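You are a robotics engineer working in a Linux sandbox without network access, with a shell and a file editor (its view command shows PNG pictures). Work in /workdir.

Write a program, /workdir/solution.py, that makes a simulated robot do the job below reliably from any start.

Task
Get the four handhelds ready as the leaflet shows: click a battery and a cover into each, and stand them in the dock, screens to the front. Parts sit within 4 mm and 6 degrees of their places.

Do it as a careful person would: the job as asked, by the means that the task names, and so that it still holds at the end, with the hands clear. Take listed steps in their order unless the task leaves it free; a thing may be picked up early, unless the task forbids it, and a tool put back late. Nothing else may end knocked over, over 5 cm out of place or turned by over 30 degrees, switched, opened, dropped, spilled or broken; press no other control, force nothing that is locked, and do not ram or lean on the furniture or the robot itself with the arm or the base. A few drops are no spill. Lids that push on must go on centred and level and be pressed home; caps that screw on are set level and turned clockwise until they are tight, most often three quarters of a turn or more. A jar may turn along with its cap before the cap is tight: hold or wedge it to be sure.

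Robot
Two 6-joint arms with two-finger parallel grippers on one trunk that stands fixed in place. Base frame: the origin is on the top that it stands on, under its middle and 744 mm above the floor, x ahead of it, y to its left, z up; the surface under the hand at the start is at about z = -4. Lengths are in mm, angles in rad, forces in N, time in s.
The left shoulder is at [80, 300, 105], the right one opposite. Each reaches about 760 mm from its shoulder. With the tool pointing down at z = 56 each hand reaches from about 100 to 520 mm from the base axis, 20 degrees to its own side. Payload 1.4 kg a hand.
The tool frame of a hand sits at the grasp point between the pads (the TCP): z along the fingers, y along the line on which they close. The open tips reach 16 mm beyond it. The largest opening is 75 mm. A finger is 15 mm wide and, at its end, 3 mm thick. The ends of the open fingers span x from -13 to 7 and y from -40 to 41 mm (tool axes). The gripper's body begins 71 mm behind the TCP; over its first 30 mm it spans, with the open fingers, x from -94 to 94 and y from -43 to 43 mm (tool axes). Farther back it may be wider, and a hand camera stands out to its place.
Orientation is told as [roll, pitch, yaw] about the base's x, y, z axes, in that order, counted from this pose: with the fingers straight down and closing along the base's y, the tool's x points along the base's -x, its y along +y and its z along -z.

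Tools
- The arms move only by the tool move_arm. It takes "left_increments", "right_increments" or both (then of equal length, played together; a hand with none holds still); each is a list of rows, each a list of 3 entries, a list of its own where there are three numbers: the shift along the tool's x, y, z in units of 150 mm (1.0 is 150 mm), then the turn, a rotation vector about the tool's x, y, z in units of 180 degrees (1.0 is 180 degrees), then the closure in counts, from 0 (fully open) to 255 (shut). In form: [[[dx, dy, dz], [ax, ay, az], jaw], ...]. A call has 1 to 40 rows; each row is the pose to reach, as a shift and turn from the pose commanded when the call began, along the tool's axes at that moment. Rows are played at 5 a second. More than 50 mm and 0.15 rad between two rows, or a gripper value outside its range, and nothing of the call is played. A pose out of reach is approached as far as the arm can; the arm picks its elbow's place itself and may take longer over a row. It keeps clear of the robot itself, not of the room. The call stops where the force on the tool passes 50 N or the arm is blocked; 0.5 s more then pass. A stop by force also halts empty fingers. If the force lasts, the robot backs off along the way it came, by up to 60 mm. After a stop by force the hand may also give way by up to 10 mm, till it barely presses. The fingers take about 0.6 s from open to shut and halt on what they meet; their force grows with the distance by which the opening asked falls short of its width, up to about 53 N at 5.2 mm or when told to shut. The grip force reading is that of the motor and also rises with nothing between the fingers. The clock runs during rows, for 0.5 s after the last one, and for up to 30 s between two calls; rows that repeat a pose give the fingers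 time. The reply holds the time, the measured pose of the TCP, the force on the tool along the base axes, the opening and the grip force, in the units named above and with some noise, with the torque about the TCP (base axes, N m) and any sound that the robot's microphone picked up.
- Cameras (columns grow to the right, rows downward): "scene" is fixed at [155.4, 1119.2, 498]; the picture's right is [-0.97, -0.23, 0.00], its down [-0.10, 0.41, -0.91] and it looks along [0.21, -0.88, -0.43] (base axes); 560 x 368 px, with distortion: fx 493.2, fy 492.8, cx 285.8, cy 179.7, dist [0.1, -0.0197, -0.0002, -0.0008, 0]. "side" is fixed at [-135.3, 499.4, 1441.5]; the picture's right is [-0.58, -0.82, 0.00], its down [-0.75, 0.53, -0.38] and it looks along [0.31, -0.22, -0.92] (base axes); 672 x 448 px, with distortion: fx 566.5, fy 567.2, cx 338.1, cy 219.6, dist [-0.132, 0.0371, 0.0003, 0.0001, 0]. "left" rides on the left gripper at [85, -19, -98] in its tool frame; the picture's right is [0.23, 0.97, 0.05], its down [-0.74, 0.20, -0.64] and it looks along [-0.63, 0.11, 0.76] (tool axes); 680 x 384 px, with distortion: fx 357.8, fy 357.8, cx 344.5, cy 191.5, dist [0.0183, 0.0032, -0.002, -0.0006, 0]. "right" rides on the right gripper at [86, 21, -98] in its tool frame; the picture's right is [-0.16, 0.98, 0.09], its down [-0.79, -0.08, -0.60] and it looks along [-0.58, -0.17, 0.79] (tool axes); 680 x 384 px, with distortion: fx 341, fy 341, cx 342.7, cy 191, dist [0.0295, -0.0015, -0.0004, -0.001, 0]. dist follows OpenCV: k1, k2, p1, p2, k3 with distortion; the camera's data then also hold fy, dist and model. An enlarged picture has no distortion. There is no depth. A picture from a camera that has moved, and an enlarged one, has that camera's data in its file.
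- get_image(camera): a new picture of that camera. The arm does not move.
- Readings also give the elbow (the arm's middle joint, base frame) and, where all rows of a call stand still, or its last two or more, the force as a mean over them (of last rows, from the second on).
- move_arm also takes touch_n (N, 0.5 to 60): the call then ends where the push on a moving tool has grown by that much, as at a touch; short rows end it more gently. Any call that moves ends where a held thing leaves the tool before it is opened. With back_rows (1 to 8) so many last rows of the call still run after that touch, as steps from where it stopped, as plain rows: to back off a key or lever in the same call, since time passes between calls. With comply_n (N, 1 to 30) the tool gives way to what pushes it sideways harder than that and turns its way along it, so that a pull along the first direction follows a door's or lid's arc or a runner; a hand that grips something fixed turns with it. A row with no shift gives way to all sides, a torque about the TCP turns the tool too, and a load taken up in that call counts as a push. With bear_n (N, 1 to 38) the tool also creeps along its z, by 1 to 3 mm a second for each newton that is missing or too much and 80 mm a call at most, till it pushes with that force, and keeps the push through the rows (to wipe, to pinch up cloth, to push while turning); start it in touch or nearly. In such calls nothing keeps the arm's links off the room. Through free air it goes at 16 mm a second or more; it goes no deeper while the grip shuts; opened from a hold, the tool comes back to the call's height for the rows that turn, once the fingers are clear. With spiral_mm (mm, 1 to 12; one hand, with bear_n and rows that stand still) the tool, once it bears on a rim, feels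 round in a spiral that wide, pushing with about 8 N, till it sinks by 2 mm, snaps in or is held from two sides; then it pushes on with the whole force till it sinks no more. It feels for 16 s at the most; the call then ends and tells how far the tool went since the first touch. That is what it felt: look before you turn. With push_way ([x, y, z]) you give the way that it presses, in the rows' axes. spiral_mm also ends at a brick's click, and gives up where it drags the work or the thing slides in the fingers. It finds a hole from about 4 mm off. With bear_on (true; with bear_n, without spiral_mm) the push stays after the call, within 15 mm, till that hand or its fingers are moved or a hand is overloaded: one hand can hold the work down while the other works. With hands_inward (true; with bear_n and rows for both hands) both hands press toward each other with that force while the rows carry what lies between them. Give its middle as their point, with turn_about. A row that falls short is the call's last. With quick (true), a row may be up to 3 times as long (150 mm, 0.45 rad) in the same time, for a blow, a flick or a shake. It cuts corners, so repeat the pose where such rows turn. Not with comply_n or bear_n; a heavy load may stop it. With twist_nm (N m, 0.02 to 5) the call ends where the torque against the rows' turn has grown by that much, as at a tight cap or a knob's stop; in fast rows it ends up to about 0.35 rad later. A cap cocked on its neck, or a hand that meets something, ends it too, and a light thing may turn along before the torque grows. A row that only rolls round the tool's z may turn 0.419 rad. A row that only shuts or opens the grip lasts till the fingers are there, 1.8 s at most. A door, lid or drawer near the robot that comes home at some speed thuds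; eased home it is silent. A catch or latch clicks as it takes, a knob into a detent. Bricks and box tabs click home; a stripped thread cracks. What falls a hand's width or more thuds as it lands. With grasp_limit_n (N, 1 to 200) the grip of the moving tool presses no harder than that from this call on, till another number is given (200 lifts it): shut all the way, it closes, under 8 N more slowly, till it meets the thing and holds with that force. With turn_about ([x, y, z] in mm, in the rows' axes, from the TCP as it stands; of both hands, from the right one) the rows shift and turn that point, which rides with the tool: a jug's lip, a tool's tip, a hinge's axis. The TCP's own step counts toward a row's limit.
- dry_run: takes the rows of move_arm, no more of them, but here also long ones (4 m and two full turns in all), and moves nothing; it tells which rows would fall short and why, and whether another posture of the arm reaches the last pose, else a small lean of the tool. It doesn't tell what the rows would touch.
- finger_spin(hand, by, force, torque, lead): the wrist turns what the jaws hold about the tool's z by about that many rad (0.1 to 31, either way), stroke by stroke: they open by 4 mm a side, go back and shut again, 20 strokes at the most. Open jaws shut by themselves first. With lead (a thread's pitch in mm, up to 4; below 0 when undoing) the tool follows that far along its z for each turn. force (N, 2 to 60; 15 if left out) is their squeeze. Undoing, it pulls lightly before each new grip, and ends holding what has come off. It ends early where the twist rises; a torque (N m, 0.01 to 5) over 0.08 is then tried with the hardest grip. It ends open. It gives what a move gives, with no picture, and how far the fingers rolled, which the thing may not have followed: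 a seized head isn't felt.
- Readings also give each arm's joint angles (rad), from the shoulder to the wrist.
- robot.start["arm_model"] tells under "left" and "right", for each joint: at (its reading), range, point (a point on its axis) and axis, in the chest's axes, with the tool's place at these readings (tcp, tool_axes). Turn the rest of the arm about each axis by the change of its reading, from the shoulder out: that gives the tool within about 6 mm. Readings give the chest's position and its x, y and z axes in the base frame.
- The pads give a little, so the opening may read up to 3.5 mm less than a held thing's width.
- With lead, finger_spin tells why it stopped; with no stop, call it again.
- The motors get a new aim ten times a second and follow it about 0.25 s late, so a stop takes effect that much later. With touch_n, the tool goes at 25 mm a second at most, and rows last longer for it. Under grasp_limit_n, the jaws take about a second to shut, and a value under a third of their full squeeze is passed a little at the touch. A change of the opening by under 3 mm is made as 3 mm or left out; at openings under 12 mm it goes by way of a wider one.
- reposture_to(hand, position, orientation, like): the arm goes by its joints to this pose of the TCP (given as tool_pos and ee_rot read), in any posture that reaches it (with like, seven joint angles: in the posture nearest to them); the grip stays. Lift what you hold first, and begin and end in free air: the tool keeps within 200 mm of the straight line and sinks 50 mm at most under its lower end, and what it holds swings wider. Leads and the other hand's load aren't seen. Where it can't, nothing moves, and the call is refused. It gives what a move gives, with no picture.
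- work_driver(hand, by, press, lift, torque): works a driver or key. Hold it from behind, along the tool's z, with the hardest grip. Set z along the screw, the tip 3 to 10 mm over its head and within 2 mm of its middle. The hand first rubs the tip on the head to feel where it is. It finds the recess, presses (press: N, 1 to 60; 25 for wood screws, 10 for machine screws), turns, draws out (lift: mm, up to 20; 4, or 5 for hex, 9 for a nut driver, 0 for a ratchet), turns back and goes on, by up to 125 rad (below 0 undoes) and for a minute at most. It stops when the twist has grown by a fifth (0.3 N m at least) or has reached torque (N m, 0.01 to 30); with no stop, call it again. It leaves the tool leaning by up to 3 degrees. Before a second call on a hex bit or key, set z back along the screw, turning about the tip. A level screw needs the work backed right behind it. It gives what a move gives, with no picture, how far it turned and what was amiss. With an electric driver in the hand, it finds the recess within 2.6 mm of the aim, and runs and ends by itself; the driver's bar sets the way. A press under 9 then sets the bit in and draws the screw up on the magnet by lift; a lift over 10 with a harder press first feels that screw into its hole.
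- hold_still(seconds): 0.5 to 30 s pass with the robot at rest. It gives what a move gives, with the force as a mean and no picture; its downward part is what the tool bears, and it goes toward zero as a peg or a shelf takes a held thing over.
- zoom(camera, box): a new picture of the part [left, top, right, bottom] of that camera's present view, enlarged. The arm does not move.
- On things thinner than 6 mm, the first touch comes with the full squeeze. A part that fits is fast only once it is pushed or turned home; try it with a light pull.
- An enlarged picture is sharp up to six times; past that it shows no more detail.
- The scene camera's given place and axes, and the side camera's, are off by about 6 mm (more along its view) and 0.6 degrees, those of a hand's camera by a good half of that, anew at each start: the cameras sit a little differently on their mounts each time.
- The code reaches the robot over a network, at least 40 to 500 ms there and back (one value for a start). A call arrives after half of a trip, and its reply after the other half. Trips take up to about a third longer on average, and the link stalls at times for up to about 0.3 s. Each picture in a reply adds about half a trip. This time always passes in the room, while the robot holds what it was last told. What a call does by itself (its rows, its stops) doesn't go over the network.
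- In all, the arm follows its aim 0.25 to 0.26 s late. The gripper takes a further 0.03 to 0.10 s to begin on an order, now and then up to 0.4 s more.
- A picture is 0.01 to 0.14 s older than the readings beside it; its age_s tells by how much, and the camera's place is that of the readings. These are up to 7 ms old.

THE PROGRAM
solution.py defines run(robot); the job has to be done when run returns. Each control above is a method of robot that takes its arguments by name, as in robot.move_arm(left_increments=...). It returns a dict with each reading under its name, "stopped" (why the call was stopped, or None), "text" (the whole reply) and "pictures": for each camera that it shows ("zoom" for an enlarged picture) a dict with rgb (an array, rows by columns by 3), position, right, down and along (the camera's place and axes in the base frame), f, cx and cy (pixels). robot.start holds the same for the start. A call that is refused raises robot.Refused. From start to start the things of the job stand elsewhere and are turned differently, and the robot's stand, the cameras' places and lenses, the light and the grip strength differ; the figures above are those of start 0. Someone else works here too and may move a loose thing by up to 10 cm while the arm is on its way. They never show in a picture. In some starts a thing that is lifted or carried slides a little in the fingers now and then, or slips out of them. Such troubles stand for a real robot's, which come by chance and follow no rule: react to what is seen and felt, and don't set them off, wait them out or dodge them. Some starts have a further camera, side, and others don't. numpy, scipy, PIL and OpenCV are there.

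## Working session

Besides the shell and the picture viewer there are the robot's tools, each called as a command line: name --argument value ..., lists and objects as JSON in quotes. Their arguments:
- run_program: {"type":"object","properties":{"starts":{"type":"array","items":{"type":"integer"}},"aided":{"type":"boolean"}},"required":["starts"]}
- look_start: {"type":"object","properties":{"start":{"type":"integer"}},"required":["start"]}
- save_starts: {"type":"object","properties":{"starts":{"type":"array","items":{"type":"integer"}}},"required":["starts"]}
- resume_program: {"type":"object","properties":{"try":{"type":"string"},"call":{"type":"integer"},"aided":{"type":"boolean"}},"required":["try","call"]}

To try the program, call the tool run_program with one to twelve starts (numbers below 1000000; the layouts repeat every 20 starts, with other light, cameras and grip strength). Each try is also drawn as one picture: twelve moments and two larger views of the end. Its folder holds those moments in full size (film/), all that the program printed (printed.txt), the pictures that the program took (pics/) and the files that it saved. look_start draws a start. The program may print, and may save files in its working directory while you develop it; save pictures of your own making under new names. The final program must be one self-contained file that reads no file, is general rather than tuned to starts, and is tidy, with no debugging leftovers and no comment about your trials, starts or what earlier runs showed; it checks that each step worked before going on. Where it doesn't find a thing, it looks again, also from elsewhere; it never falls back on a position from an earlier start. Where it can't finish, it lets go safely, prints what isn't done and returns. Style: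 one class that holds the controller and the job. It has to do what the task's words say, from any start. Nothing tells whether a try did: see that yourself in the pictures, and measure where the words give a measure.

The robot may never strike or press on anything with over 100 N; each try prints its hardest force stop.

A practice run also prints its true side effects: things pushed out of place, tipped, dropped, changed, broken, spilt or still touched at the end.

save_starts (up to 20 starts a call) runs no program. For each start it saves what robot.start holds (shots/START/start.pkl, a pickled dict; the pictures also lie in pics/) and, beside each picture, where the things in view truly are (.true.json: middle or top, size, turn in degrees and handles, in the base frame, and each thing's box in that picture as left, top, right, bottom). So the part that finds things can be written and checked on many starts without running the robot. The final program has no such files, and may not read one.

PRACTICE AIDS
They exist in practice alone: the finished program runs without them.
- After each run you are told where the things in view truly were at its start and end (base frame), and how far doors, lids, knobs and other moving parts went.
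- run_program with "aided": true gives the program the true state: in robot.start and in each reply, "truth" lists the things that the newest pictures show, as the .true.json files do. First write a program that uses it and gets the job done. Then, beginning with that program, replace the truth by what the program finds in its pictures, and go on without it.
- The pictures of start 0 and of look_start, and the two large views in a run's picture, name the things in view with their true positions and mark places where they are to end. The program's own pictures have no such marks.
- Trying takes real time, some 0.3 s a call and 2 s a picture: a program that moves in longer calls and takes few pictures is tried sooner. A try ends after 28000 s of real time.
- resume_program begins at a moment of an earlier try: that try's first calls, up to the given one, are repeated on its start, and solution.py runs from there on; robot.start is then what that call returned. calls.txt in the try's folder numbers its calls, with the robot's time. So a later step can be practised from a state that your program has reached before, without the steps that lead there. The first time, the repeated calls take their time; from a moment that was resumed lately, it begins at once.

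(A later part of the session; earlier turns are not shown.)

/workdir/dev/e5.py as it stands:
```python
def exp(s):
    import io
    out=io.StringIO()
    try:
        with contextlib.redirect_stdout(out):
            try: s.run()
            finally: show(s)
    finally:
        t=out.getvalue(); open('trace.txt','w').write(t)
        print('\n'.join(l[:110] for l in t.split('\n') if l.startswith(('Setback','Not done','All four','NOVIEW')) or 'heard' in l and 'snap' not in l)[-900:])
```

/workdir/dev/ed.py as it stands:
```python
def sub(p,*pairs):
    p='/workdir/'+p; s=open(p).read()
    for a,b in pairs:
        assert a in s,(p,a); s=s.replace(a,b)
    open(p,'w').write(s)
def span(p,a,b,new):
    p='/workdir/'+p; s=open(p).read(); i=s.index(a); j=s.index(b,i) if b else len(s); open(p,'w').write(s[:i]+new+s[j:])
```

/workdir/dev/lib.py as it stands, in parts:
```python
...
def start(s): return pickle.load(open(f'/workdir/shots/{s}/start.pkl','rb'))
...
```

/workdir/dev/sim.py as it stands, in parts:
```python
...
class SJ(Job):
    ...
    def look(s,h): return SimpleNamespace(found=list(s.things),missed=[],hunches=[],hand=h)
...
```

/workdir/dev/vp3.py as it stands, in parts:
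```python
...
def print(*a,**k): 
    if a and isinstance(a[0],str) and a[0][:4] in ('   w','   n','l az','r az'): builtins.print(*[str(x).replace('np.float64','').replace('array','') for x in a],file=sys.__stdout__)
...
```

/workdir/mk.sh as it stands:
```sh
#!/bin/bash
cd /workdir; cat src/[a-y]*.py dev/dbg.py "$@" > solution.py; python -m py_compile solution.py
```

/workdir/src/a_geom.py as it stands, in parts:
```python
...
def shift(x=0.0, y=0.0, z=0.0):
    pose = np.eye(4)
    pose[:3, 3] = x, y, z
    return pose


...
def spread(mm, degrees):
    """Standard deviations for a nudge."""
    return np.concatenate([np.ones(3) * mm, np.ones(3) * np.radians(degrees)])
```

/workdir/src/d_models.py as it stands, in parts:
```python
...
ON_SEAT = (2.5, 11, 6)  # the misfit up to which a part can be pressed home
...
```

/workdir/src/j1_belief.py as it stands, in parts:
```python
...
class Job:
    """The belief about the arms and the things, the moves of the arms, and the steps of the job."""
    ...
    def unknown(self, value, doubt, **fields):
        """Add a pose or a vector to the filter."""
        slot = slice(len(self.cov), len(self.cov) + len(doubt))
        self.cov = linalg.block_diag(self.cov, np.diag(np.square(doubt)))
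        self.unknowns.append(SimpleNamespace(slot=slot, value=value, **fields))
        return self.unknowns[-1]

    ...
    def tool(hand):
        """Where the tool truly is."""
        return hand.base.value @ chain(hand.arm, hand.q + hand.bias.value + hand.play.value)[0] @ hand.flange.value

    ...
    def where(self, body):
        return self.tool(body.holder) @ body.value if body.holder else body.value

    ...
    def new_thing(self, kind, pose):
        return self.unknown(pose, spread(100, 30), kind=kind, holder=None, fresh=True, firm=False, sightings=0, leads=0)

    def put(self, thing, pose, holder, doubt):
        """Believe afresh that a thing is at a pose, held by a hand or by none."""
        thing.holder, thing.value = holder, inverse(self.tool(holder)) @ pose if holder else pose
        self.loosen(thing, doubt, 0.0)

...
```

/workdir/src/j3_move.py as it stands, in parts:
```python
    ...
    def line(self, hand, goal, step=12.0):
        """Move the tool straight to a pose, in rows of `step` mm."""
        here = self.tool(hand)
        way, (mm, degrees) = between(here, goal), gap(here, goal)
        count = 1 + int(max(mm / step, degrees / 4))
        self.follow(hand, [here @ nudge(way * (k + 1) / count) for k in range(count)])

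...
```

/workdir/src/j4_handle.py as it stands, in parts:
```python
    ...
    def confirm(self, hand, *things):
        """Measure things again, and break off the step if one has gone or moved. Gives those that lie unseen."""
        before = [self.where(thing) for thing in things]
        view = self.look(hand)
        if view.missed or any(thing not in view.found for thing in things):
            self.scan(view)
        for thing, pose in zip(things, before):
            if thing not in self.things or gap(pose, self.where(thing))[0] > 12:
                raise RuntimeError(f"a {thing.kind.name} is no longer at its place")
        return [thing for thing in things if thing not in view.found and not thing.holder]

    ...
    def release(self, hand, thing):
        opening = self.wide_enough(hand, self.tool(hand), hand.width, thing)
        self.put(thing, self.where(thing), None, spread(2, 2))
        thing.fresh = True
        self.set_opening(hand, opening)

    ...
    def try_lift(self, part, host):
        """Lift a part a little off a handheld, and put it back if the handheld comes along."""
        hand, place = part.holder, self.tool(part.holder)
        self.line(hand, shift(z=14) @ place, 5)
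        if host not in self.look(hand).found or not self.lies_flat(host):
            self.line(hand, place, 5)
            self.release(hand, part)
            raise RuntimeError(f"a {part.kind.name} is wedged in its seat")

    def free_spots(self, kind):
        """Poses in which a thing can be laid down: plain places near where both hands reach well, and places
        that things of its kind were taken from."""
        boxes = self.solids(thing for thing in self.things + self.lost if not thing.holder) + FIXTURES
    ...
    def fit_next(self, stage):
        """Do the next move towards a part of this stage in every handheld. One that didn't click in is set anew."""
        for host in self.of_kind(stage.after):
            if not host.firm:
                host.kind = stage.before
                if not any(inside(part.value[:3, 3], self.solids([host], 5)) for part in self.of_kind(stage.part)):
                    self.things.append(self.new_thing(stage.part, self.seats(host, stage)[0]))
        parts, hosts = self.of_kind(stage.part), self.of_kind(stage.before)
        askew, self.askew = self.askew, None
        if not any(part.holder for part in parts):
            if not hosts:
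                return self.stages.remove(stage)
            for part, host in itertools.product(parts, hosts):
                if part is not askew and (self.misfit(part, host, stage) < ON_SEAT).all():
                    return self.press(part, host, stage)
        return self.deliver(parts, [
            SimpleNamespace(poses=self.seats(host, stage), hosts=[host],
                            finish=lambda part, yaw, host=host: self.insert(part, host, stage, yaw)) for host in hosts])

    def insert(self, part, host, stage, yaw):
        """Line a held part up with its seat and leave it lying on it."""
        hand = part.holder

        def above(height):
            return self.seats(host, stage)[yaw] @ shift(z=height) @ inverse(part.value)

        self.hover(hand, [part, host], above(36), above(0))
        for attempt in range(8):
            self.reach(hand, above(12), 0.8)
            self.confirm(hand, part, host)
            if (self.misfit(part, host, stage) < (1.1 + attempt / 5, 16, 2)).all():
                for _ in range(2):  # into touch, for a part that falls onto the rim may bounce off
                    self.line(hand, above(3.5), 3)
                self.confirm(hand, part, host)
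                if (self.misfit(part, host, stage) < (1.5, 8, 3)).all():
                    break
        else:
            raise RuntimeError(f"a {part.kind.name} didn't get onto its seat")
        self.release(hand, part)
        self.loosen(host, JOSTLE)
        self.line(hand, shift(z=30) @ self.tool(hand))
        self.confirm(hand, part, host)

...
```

View /workdir/dev/m1.png

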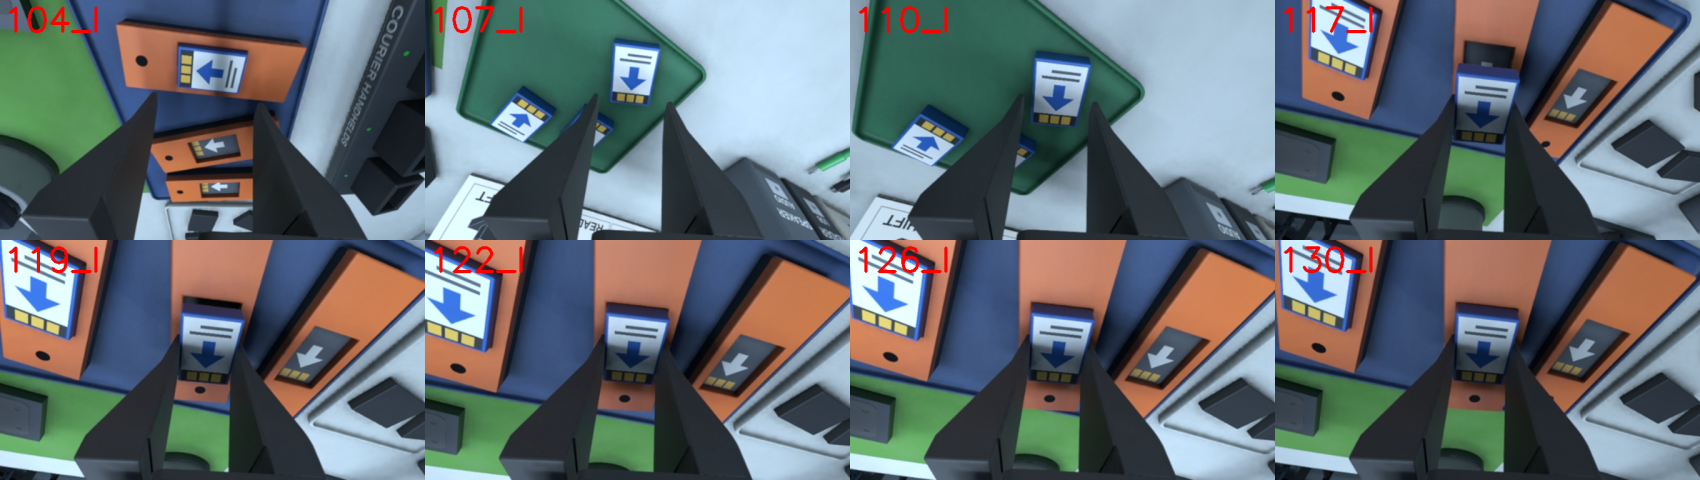

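```bash
cd /workdir/dev; export OMP_NUM_THREADS=1 OPENBLAS_NUM_THREADS=1; cat > p1.py <<'E'
from ed import *
sub('src/j4_handle.py',
("""                self.confirm(hand, part, host)
                if (self.misfit(part, host, stage) < (1.5, 8, 3)).all():
                    break
""","""                self.look(hand)
                if (self.misfit(part, host, stage) < (1.8, 8, 3)).all():
                    break
                self.try_lift(part, host)
"""),
("""            self.release(hand, part)
            raise RuntimeError(f"a {part.kind.name} is wedged""","""            self.release(hand, part)
            self.put(host, rest, None, spread(2, 2))
            part.wedged = host.fresh = True
            self.line(hand, shift(z=30) @ self.tool(hand))
            self.confirm(hand, part, host)
            raise RuntimeError(f"a {part.kind.name} is wedged"""),
("        hand, place = part.holder, self.tool(part.holder)\n","        hand, place, rest = part.holder, self.tool(part.holder), host.value\n"),
("""                if part is not askew and (self.misfit(part, host, stage) < ON_SEAT).all():""",
"""                if part is not askew and (self.misfit(part, host, stage) / (3 if part.wedged else 1) < ON_SEAT).all():"""),
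("""        self.put(thing, self.where(thing), None, spread(2, 2))
        thing.fresh = True
""","""        self.put(thing, self.where(thing), None, spread(2, 2))
        thing.fresh, thing.wedged = True, False
"""))
sub('src/j1_belief.py',("""        return self.unknown(pose, spread(100, 30), kind=kind, holder=None, fresh=True, firm=False, sightings=0, leads=0)""",
'''        """A thing is fresh until it is seen at its place, and a handheld firm once its last part has clicked."""
        return self.unknown(pose, spread(100, 30), kind=kind, holder=None, fresh=True, firm=False, wedged=False,
                            sightings=0, leads=0)'''))
E
python p1.py; python sim.py 7 2>&1 | tail -2 | cut -c1-150; cat > e10.py <<'E'
# the check after the push is made to fail now and then
_m3=Job.misfit; RNG3=np.random.default_rng(1)
def misfit(s,part,host,stage):
    m=_m3(s,part,host,stage)
    if part.holder and m[1]<8 and int(s.robot.start['pictures']['left']['rgb'].astype(int).sum())%2 and RNG3.random()<.4: print('Setback INJECT',part.kind.name); return m+(2,0,0)
    return m
Job.misfit=misfit
E
cd ..; awk 'length>120{print FILENAME":"FNR": "length}' src/*.py; ./mk.sh dev/e10.py dev/e5.py
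```

```text
7 ok docked 4 calls 241 t 515 cpu 21 relays 0 0 0 blind 0 overs 4 setbacks 0 leaf 61 1
```

run_program --starts '[118,115,113,98,95,138,135,97]' --aided true

```text
start 118: the program ran to its end; ended at 700 s after 541 calls; force stops 0; side effects: none; picture: runs/032_start118/film.png
truly, at the start (base frame, mm): charging dock middle [443.0, 184.0, 20.0], turned -76.0 degrees; handheld middle [230.0, 272.0, 5.0], turned 87.0 degrees; handheld middle [246.0, 183.0, 5.0], turned 90.0 degrees; handheld middle [263.0, 86.0, 5.0], turned 112.0 degrees; handheld middle [282.0, 4.0, 5.0], turned 100.0 degrees; battery middle [164.0, 465.0, 1.0], turned -58.0 degrees; battery cover middle [270.0, -125.0, 0.0], turned 176.0 degrees; battery middle [179.0, 390.0, 1.0], turned 83.0 degrees; battery cover middle [273.0, -214.0, 0.0], turned -162.0 degrees; battery middle [246.0, 467.0, 1.0], turned 89.0 degrees; battery cover middle [365.0, -116.0, 0.0], turned 62.0 degrees; battery middle [267.0, 411.0, 1.0], turned 82.0 degrees; battery cover middle [376.0, -191.0, 0.0], turned -78.0 degrees; teal t-shirt middle [344.0, -421.0, 31.0], its own corners (two of the hem, then the upper outer ends) [[328.0, -388.0, -4.0], [317.0, -413.0, -4.0], [370.0, -491.0, -4.0], [265.0, -330.0, -4.0]], the middle of its top edge [366.0, -364.0, -2.0], 19% lying open; returns basket middle [338.0, -416.0, 13.0], turned -83.0 degrees; cover tray middle [317.0, -161.0, -4.0], turned -84.0 degrees
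truly, at the end (base frame, mm): charging dock middle [443.0, 184.0, 20.0], turned -76.0 degrees; handheld middle [464.0, 147.0, 87.0], turned 104.0 degrees; handheld middle [484.0, 68.0, 87.0], turned 104.0 degrees; handheld middle [444.0, 226.0, 87.0], turned 104.0 degrees; handheld middle [424.0, 305.0, 87.0], turned 104.0 degrees; battery middle [455.0, 228.0, 85.0], turned 104.0 degrees; battery cover middle [500.0, 72.0, 84.0], turned -76.0 degrees; battery middle [495.0, 70.0, 85.0], turned 104.0 degrees; battery cover middle [439.0, 309.0, 84.0], turned 104.0 degrees; battery middle [434.0, 307.0, 85.0], turned 104.0 degrees; battery cover middle [479.0, 151.0, 84.0], turned 104.0 degrees; battery middle [474.0, 150.0, 85.0], turned 104.0 degrees; battery cover middle [459.0, 229.0, 84.0], turned -76.0 degrees; battery tray middle [211.0, 439.0, -4.0], turned -87.0 degrees; teal t-shirt middle [344.0, -421.0, 31.0], its own corners (two of the hem, then the upper outer ends) [[328.0, -388.0, -4.0], [317.0, -413.0, -4.0], [370.0, -491.0, -4.0], [265.0, -330.0, -4.0]], the middle of its top edge [366.0, -364.0, -2.0], 19% lying open; returns basket middle [338.0, -416.0, 13.0], turned -83.0 degrees
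Setback: a battery is no longer at its place.
Setback INJECT battery
Setback: a battery is wedged in its seat.
Setback INJECT cover
Setback: the left hand was held up.
All four handhelds stand in the dock.

start 115: the program ran to its end; ended at 724 s after 598 calls; force stops 1, the hardest at 50 N; side effects: none; picture: runs/032_start115/film.png
truly, at the start (base frame, mm): charging dock middle [452.0, 75.0, 28.0], turned -72.0 degrees; handheld middle [231.0, 179.0, 13.0], turned 99.0 degrees; handheld middle [233.0, 106.0, 13.0], turned 90.0 degrees; handheld middle [242.0, -3.0, 13.0], turned 99.0 degrees; handheld middle [244.0, -82.0, 13.0], turned 93.0 degrees; battery middle [213.0, 417.0, 9.0], turned 2.0 degrees; battery cover middle [264.0, -225.0, 8.0], turned 83.0 degrees; battery middle [188.0, 344.0, 9.0], turned 78.0 degrees; battery cover middle [249.0, -313.0, 8.0], turned 75.0 degrees; battery middle [285.0, 410.0, 9.0], turned -110.0 degrees; battery cover middle [346.0, -215.0, 8.0], turned -37.0 degrees; battery middle [276.0, 350.0, 9.0], turned -94.0 degrees; battery cover middle [355.0, -295.0, 8.0], turned -78.0 degrees; cover tray middle [298.0, -260.0, 4.0], turned -90.0 degrees; leaflet middle [459.0, 498.0, 126.0], turned -80.0 degrees; battery tray middle [246.0, 379.0, 4.0], turned -93.0 degrees
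truly, at the end (base frame, mm): charging dock middle [452.0, 75.0, 28.0], turned -72.0 degrees; handheld middle [501.0, -36.0, 94.0], turned 108.0 degrees; handheld middle [476.0, 41.0, 94.0], turned 108.0 degrees; handheld middle [451.0, 116.0, 94.0], turned 108.0 degrees; handheld middle [425.0, 193.0, 94.0], turned 108.0 degrees; battery middle [460.0, 120.0, 92.0], turned 108.0 degrees; battery cover middle [465.0, 121.0, 91.0], turned 108.0 degrees; battery middle [486.0, 44.0, 92.0], turned 108.0 degrees; battery cover middle [490.0, 46.0, 91.0], turned -72.0 degrees; battery middle [435.0, 196.0, 92.0], turned 109.0 degrees; battery cover middle [516.0, -31.0, 91.0], turned 108.0 degrees; battery cover middle [440.0, 198.0, 91.0], turned -72.0 degrees; battery tray middle [246.0, 379.0, 4.0], turned -93.0 degrees; cover tray middle [298.0, -260.0, 4.0], turned -90.0 degrees; teal t-shirt middle [330.0, -503.0, 39.0], its own corners (two of the hem, then the upper outer ends) [[315.0, -470.0, 5.0], [303.0, -495.0, 5.0], [354.0, -574.0, 4.0], [254.0, -410.0, 4.0]], the middle of its top edge [354.0, -447.0, 6.0], 19% lying open; returns basket middle [325.0, -498.0, 23.0], turned -85.0 degrees
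Setback: the left arm has no free way.
Setback: the left arm has no free way.
Setback INJECT battery
Setback: the left arm has no free way.
Setback: the left arm has no free way.
Setback INJECT battery
Setback INJECT cover
All four handhelds stand in the dock.

start 113: the program ran to its end; ended at 700 s after 533 calls; force stops 0; side effects: none; picture: runs/032_start113/film.png
truly, at the start (base frame, mm): charging dock middle [424.0, 186.0, 26.0], turned -82.0 degrees; handheld middle [240.0, 294.0, 10.0], turned 98.0 degrees; handheld middle [252.0, 213.0, 10.0], turned 96.0 degrees; handheld middle [269.0, 133.0, 10.0], turned -82.0 degrees; handheld middle [274.0, 53.0, 10.0], turned 108.0 degrees; battery middle [188.0, 480.0, 6.0], turned -90.0 degrees; battery cover middle [260.0, -95.0, 5.0], turned 1.0 degrees; battery middle [210.0, 406.0, 6.0], turned -118.0 degrees; battery cover middle [276.0, -177.0, 5.0], turned 107.0 degrees; battery middle [256.0, 521.0, 6.0], turned 166.0 degrees; battery cover middle [351.0, -90.0, 5.0], turned -73.0 degrees; battery middle [283.0, 454.0, 6.0], turned -33.0 degrees; battery cover middle [354.0, -175.0, 5.0], turned 180.0 degrees; teal t-shirt middle [335.0, -401.0, 35.0], its own corners (two of the hem, then the upper outer ends) [[319.0, -368.0, 1.0], [308.0, -393.0, 1.0], [361.0, -471.0, 0.0], [256.0, -310.0, 0.0]], the middle of its top edge [357.0, -343.0, 2.0], 19% lying open; returns basket middle [329.0, -396.0, 17.0], turned -83.0 degrees; folded orange t-shirt middle [612.0, -348.0, 55.0], turned -83.0 degrees
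truly, at the end (base frame, mm): charging dock middle [423.0, 185.0, 26.0], turned -82.0 degrees; handheld middle [441.0, 146.0, 94.0], turned 98.0 degrees; handheld middle [453.0, 64.0, 94.0], turned 98.0 degrees; handheld middle [429.0, 228.0, 94.0], turned 98.0 degrees; handheld middle [417.0, 311.0, 94.0], turned 98.0 degrees; battery middle [440.0, 230.0, 92.0], turned 98.0 degrees; battery cover middle [457.0, 148.0, 91.0], turned -82.0 degrees; battery middle [428.0, 312.0, 92.0], turned 98.0 degrees; battery cover middle [433.0, 313.0, 91.0], turned 98.0 degrees; battery middle [463.0, 65.0, 92.0], turned 98.0 degrees; battery cover middle [468.0, 66.0, 90.0], turned 98.0 degrees; battery middle [452.0, 147.0, 92.0], turned 99.0 degrees; battery cover middle [445.0, 230.0, 90.0], turned -82.0 degrees; teal t-shirt middle [335.0, -401.0, 35.0], its own corners (two of the hem, then the upper outer ends) [[319.0, -368.0, 1.0], [308.0, -393.0, 1.0], [361.0, -471.0, 0.0], [256.0, -310.0, 0.0]], the middle of its top edge [357.0, -343.0, 2.0], 19% lying open; battery tray middle [231.0, 466.0, 0.0], turned -67.0 degrees; returns basket middle [329.0, -396.0, 17.0], turned -83.0 degrees
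Setback: a battery is no longer at its place.
Setback INJECT battery
Setback: a battery is wedged in its seat.
Setback INJECT cover
All four handhelds stand in the dock.

start 98: the program ran to its end; ended at 705 s after 517 calls; force stops 0; side effects: none; picture: runs/032_start98/film.png
truly, at the start (base frame, mm): charging dock middle [443.0, 184.0, 20.0], turned -76.0 degrees; handheld middle [230.0, 272.0, 5.0], turned 87.0 degrees; handheld middle [246.0, 183.0, 5.0], turned 90.0 degrees; handheld middle [263.0, 86.0, 5.0], turned 112.0 degrees; handheld middle [282.0, 4.0, 5.0], turned 100.0 degrees; battery middle [164.0, 465.0, 1.0], turned -58.0 degrees; battery cover middle [270.0, -125.0, 0.0], turned 176.0 degrees; battery middle [179.0, 390.0, 1.0], turned 83.0 degrees; battery cover middle [273.0, -214.0, 0.0], turned -162.0 degrees; battery middle [246.0, 467.0, 1.0], turned 89.0 degrees; battery cover middle [365.0, -116.0, 0.0], turned 62.0 degrees; battery middle [267.0, 411.0, 1.0], turned 82.0 degrees; battery cover middle [376.0, -191.0, 0.0], turned -78.0 degrees; teal t-shirt middle [344.0, -421.0, 31.0], its own corners (two of the hem, then the upper outer ends) [[328.0, -388.0, -4.0], [317.0, -413.0, -4.0], [370.0, -491.0, -4.0], [265.0, -330.0, -4.0]], the middle of its top edge [366.0, -364.0, -2.0], 19% lying open; returns basket middle [338.0, -416.0, 13.0], turned -83.0 degrees; cover tray middle [317.0, -161.0, -4.0], turned -84.0 degrees
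truly, at the end (base frame, mm): charging dock middle [443.0, 184.0, 20.0], turned -76.0 degrees; handheld middle [463.0, 147.0, 87.0], turned 104.0 degrees; handheld middle [485.0, 68.0, 87.0], turned 104.0 degrees; handheld middle [444.0, 225.0, 87.0], turned 104.0 degrees; handheld middle [424.0, 305.0, 87.0], turned 104.0 degrees; battery middle [455.0, 228.0, 85.0], turned 104.0 degrees; battery cover middle [500.0, 72.0, 84.0], turned -76.0 degrees; battery middle [495.0, 70.0, 85.0], turned 104.0 degrees; battery cover middle [439.0, 309.0, 84.0], turned 104.0 degrees; battery middle [435.0, 307.0, 85.0], turned 105.0 degrees; battery cover middle [478.0, 151.0, 84.0], turned -76.0 degrees; battery middle [474.0, 150.0, 85.0], turned 104.0 degrees; battery cover middle [459.0, 229.0, 84.0], turned -76.0 degrees; battery tray middle [215.0, 438.0, -4.0], turned -87.0 degrees; teal t-shirt middle [344.0, -421.0, 31.0], its own corners (two of the hem, then the upper outer ends) [[328.0, -388.0, -4.0], [317.0, -413.0, -4.0], [370.0, -491.0, -4.0], [265.0, -330.0, -4.0]], the middle of its top edge [366.0, -364.0, -2.0], 19% lying open; returns basket middle [338.0, -416.0, 13.0], turned -83.0 degrees
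All four handhelds stand in the dock.

start 95: the program ran to its end; ended at 735 s after 581 calls; force stops 0; side effects: none; picture: runs/032_start95/film.png
truly, at the start (base frame, mm): charging dock middle [452.0, 75.0, 28.0], turned -72.0 degrees; handheld middle [231.0, 179.0, 13.0], turned 99.0 degrees; handheld middle [233.0, 106.0, 13.0], turned 90.0 degrees; handheld middle [242.0, -3.0, 13.0], turned 99.0 degrees; handheld middle [244.0, -82.0, 13.0], turned 93.0 degrees; battery middle [213.0, 417.0, 9.0], turned 2.0 degrees; battery cover middle [264.0, -225.0, 8.0], turned 83.0 degrees; battery middle [188.0, 344.0, 9.0], turned 78.0 degrees; battery cover middle [249.0, -313.0, 8.0], turned 75.0 degrees; battery middle [285.0, 410.0, 9.0], turned -110.0 degrees; battery cover middle [346.0, -215.0, 8.0], turned -37.0 degrees; battery middle [276.0, 350.0, 9.0], turned -94.0 degrees; battery cover middle [355.0, -295.0, 8.0], turned -78.0 degrees; cover tray middle [298.0, -260.0, 4.0], turned -90.0 degrees; leaflet middle [459.0, 498.0, 126.0], turned -80.0 degrees; battery tray middle [246.0, 379.0, 4.0], turned -93.0 degrees
truly, at the end (base frame, mm): charging dock middle [452.0, 75.0, 28.0], turned -72.0 degrees; handheld middle [502.0, -37.0, 94.0], turned 108.0 degrees; handheld middle [476.0, 41.0, 94.0], turned 108.0 degrees; handheld middle [451.0, 116.0, 94.0], turned 108.0 degrees; handheld middle [425.0, 193.0, 94.0], turned 108.0 degrees; battery middle [461.0, 119.0, 92.0], turned 109.0 degrees; battery cover middle [440.0, 197.0, 91.0], turned 109.0 degrees; battery middle [486.0, 44.0, 92.0], turned 109.0 degrees; battery cover middle [516.0, -32.0, 91.0], turned 109.0 degrees; battery middle [435.0, 196.0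, 92.0], turned 109.0 degrees; battery cover middle [490.0, 46.0, 91.0], turned 108.0 degrees; battery middle [511.0, -33.0, 92.0], turned 109.0 degrees; battery cover middle [465.0, 121.0, 91.0], turned -72.0 degrees; battery tray middle [246.0, 379.0, 4.0], turned -93.0 degrees; cover tray middle [298.0, -260.0, 4.0], turned -90.0 degrees; teal t-shirt middle [330.0, -503.0, 39.0], its own corners (two of the hem, then the upper outer ends) [[315.0, -470.0, 5.0], [303.0, -495.0, 5.0], [354.0, -574.0, 4.0], [254.0, -410.0, 4.0]], the middle of its top edge [354.0, -447.0, 6.0], 19% lying open
Setback: the left arm has no free way.
Setback: the left arm has no free way.
Setback INJECT battery
Setback: a battery is wedged in its seat.
Setback: the left arm has no free way.
Setback: the left arm has no free way.
Setback INJECT cover
All four handhelds stand in the dock.

start 138: the program ran to its end; ended at 657 s after 534 calls; force stops 0; side effects: none; picture: runs/032_start138/film.png
truly, at the start (base frame, mm): charging dock middle [443.0, 184.0, 20.0], turned -76.0 degrees; handheld middle [230.0, 272.0, 5.0], turned 87.0 degrees; handheld middle [246.0, 183.0, 5.0], turned 90.0 degrees; handheld middle [263.0, 86.0, 5.0], turned 112.0 degrees; handheld middle [282.0, 4.0, 5.0], turned 100.0 degrees; battery middle [164.0, 465.0, 1.0], turned -58.0 degrees; battery cover middle [270.0, -125.0, 0.0], turned 176.0 degrees; battery middle [179.0, 390.0, 1.0], turned 83.0 degrees; battery cover middle [273.0, -214.0, 0.0], turned -162.0 degrees; battery middle [246.0, 467.0, 1.0], turned 89.0 degrees; battery cover middle [365.0, -116.0, 0.0], turned 62.0 degrees; battery middle [267.0, 411.0, 1.0], turned 82.0 degrees; battery cover middle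 [376.0, -191.0, 0.0], turned -78.0 degrees; teal t-shirt middle [344.0, -421.0, 31.0], its own corners (two of the hem, then the upper outer ends) [[328.0, -388.0, -4.0], [317.0, -413.0, -4.0], [370.0, -491.0, -4.0], [265.0, -330.0, -4.0]], the middle of its top edge [366.0, -364.0, -2.0], 19% lying open; returns basket middle [338.0, -416.0, 13.0], turned -83.0 degrees; cover tray middle [317.0, -161.0, -4.0], turned -84.0 degrees
truly, at the end (base frame, mm): charging dock middle [443.0, 184.0, 20.0], turned -76.0 degrees; handheld middle [464.0, 147.0, 87.0], turned 104.0 degrees; handheld middle [484.0, 68.0, 87.0], turned 104.0 degrees; handheld middle [444.0, 225.0, 87.0], turned 104.0 degrees; handheld middle [424.0, 305.0, 87.0], turned 104.0 degrees; battery middle [454.0, 228.0, 85.0], turned 104.0 degrees; battery cover middle [499.0, 72.0, 84.0], turned -76.0 degrees; battery middle [475.0, 150.0, 85.0], turned 104.0 degrees; battery cover middle [439.0, 309.0, 84.0], turned 104.0 degrees; battery middle [495.0, 71.0, 85.0], turned 104.0 degrees; battery cover middle [479.0, 151.0, 84.0], turned -76.0 degrees; battery middle [435.0, 308.0, 85.0], turned 104.0 degrees; battery cover middle [459.0, 229.0, 84.0], turned -76.0 degrees; battery tray middle [215.0, 438.0, -4.0], turned -87.0 degrees; teal t-shirt middle [344.0, -421.0, 31.0], its own corners (two of the hem, then the upper outer ends) [[328.0, -388.0, -4.0], [317.0, -413.0, -4.0], [370.0, -491.0, -4.0], [265.0, -330.0, -4.0]], the middle of its top edge [366.0, -364.0, -2.0], 19% lying open; returns basket middle [338.0, -416.0, 13.0], turned -83.0 degrees
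Setback: a battery is no longer at its place.
Setback: a battery slipped out of the fingers.
Setback: a handheld with cover slipped out of the fingers.
All four handhelds stand in the dock.

start 135: the program ran to its end; ended at 662 s after 578 calls; force stops 0; side effects: none; picture: runs/032_start135/film.png
truly, at the start (base frame, mm): charging dock middle [452.0, 75.0, 28.0], turned -72.0 degrees; handheld middle [231.0, 179.0, 13.0], turned 99.0 degrees; handheld middle [233.0, 106.0, 13.0], turned 90.0 degrees; handheld middle [242.0, -3.0, 13.0], turned 99.0 degrees; handheld middle [244.0, -82.0, 13.0], turned 93.0 degrees; battery middle [213.0, 417.0, 9.0], turned 2.0 degrees; battery cover middle [264.0, -225.0, 8.0], turned 83.0 degrees; battery middle [188.0, 344.0, 9.0], turned 78.0 degrees; battery cover middle [249.0, -313.0, 8.0], turned 75.0 degrees; battery middle [285.0, 410.0, 9.0], turned -110.0 degrees; battery cover middle [346.0, -215.0, 8.0], turned -37.0 degrees; battery middle [276.0, 350.0, 9.0], turned -94.0 degrees; battery cover middle [355.0, -295.0, 8.0], turned -78.0 degrees; cover tray middle [298.0, -260.0, 4.0], turned -90.0 degrees; leaflet middle [459.0, 498.0, 126.0], turned -80.0 degrees; battery tray middle [246.0, 379.0, 4.0], turned -93.0 degrees
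truly, at the end (base frame, mm): charging dock middle [452.0, 75.0, 28.0], turned -72.0 degrees; handheld middle [502.0, -36.0, 94.0], turned 108.0 degrees; handheld middle [476.0, 40.0, 94.0], turned 108.0 degrees; handheld middle [425.0, 193.0, 94.0], turned 108.0 degrees; handheld middle [451.0, 117.0, 94.0], turned 108.0 degrees; battery middle [435.0, 196.0, 92.0], turned 108.0 degrees; battery cover middle [516.0, -31.0, 91.0], turned -72.0 degrees; battery middle [511.0, -33.0, 92.0], turned 109.0 degrees; battery cover middle [491.0, 45.0, 91.0], turned -71.0 degrees; battery middle [460.0, 120.0, 92.0], turned 109.0 degrees; battery cover middle [440.0, 197.0, 91.0], turned -72.0 degrees; battery middle [486.0, 43.0, 92.0], turned 108.0 degrees; battery cover middle [465.0, 122.0, 91.0], turned -71.0 degrees; battery tray middle [246.0, 379.0, 4.0], turned -93.0 degrees; cover tray middle [296.0, -256.0, 4.0], turned -91.0 degrees; teal t-shirt middle [330.0, -503.0, 39.0], its own corners (two of the hem, then the upper outer ends) [[315.0, -470.0, 5.0], [303.0, -495.0, 5.0], [354.0, -574.0, 4.0], [254.0, -410.0, 4.0]], the middle of its top edge [354.0, -447.0, 6.0], 19% lying open
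Setback: the left arm has no free way.
Setback: a battery is no longer at its place.
Setback INJECT battery
Setback: the left arm has no free way.
Setback INJECT battery
Setback INJECT cover
All four handhelds stand in the dock.

start 97: the program ran to its end; ended at 758 s after 533 calls; force stops 0; side effects: none; picture: runs/032_start97/film.png
truly, at the start (base frame, mm): charging dock middle [455.0, 42.0, 20.0], turned -100.0 degrees; handheld middle [224.0, 172.0, 5.0], turned 95.0 degrees; handheld middle [246.0, 92.0, 5.0], turned -88.0 degrees; handheld middle [256.0, 7.0, 5.0], turned -106.0 degrees; handheld middle [271.0, -95.0, 5.0], turned 94.0 degrees; battery middle [180.0, 358.0, 1.0], turned 5.0 degrees; battery cover middle [266.0, -246.0, 0.0], turned 122.0 degrees; battery middle [209.0, 290.0, 1.0], turned -109.0 degrees; battery cover middle [255.0, -341.0, 0.0], turned 90.0 degrees; battery middle [280.0, 350.0, 1.0], turned -101.0 degrees; battery cover middle [356.0, -241.0, 0.0], turned -78.0 degrees; battery middle [286.0, 287.0, 1.0], turned 102.0 degrees; battery cover middle [363.0, -323.0, 0.0], turned 48.0 degrees; cover tray middle [310.0, -286.0, -4.0], turned -85.0 degrees; battery tray middle [248.0, 319.0, -5.0], turned -86.0 degrees; leaflet middle [511.0, 481.0, 131.0], turned -85.0 degrees
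truly, at the end (base frame, mm): charging dock middle [455.0, 42.0, 20.0], turned -100.0 degrees; handheld middle [459.0, 1.0, 85.0], turned 80.0 degrees; handheld middle [446.0, -78.0, 85.0], turned 80.0 degrees; handheld middle [473.0, 80.0, 85.0], turned 80.0 degrees; handheld middle [486.0, 159.0, 85.0], turned 80.0 degrees; battery middle [456.0, -80.0, 83.0], turned 80.0 degrees; battery cover middle [474.0, -2.0, 82.0], turned -100.0 degrees; battery middle [469.0, -1.0, 83.0], turned 80.0 degrees; battery cover middle [488.0, 77.0, 82.0], turned -100.0 degrees; battery middle [483.0, 78.0, 83.0], turned 80.0 degrees; battery cover middle [461.0, -80.0, 82.0], turned 80.0 degrees; battery middle [496.0, 157.0, 83.0], turned 80.0 degrees; battery cover middle [501.0, 156.0, 82.0], turned 80.0 degrees; battery tray middle [251.0, 318.0, -5.0], turned -87.0 degrees; cover tray middle [310.0, -286.0, -4.0], turned -85.0 degrees; teal t-shirt middle [335.0, -540.0, 31.0], its own corners (two of the hem, then the upper outer ends) [[320.0, -508.0, -4.0], [308.0, -532.0, -4.0], [361.0, -611.0, -4.0], [258.0, -449.0, -4.0]], the middle of its top edge [358.0, -483.0, -2.0], 19% lying open
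Setback INJECT battery
Setback: a battery is wedged in its seat.
Setback INJECT cover
All four handhelds stand in the dock.
```

```bash
cd /workdir && cat final.sh && ./final.sh && wc -l solution.py && ls runs | tail -30
```

```text
#!/bin/bash
cd /workdir; cat src/*.py > solution.py; python -m py_compile solution.py; wc -l solution.py
1758 solution.py
1758 solution.py
029_start88
029_start89
029_start90
029_start91
030_start80
030_start82
030_start87
030_start92
030_start93
030_start94
031_start112
031_start113
031_start114
031_start115
031_start116
031_start117
031_start118
031_start119
031_start121
031_start122
031_start123
031_start125
032_start113
032_start115
032_start118
032_start135
032_start138
032_start95
032_start97
032_start98
```

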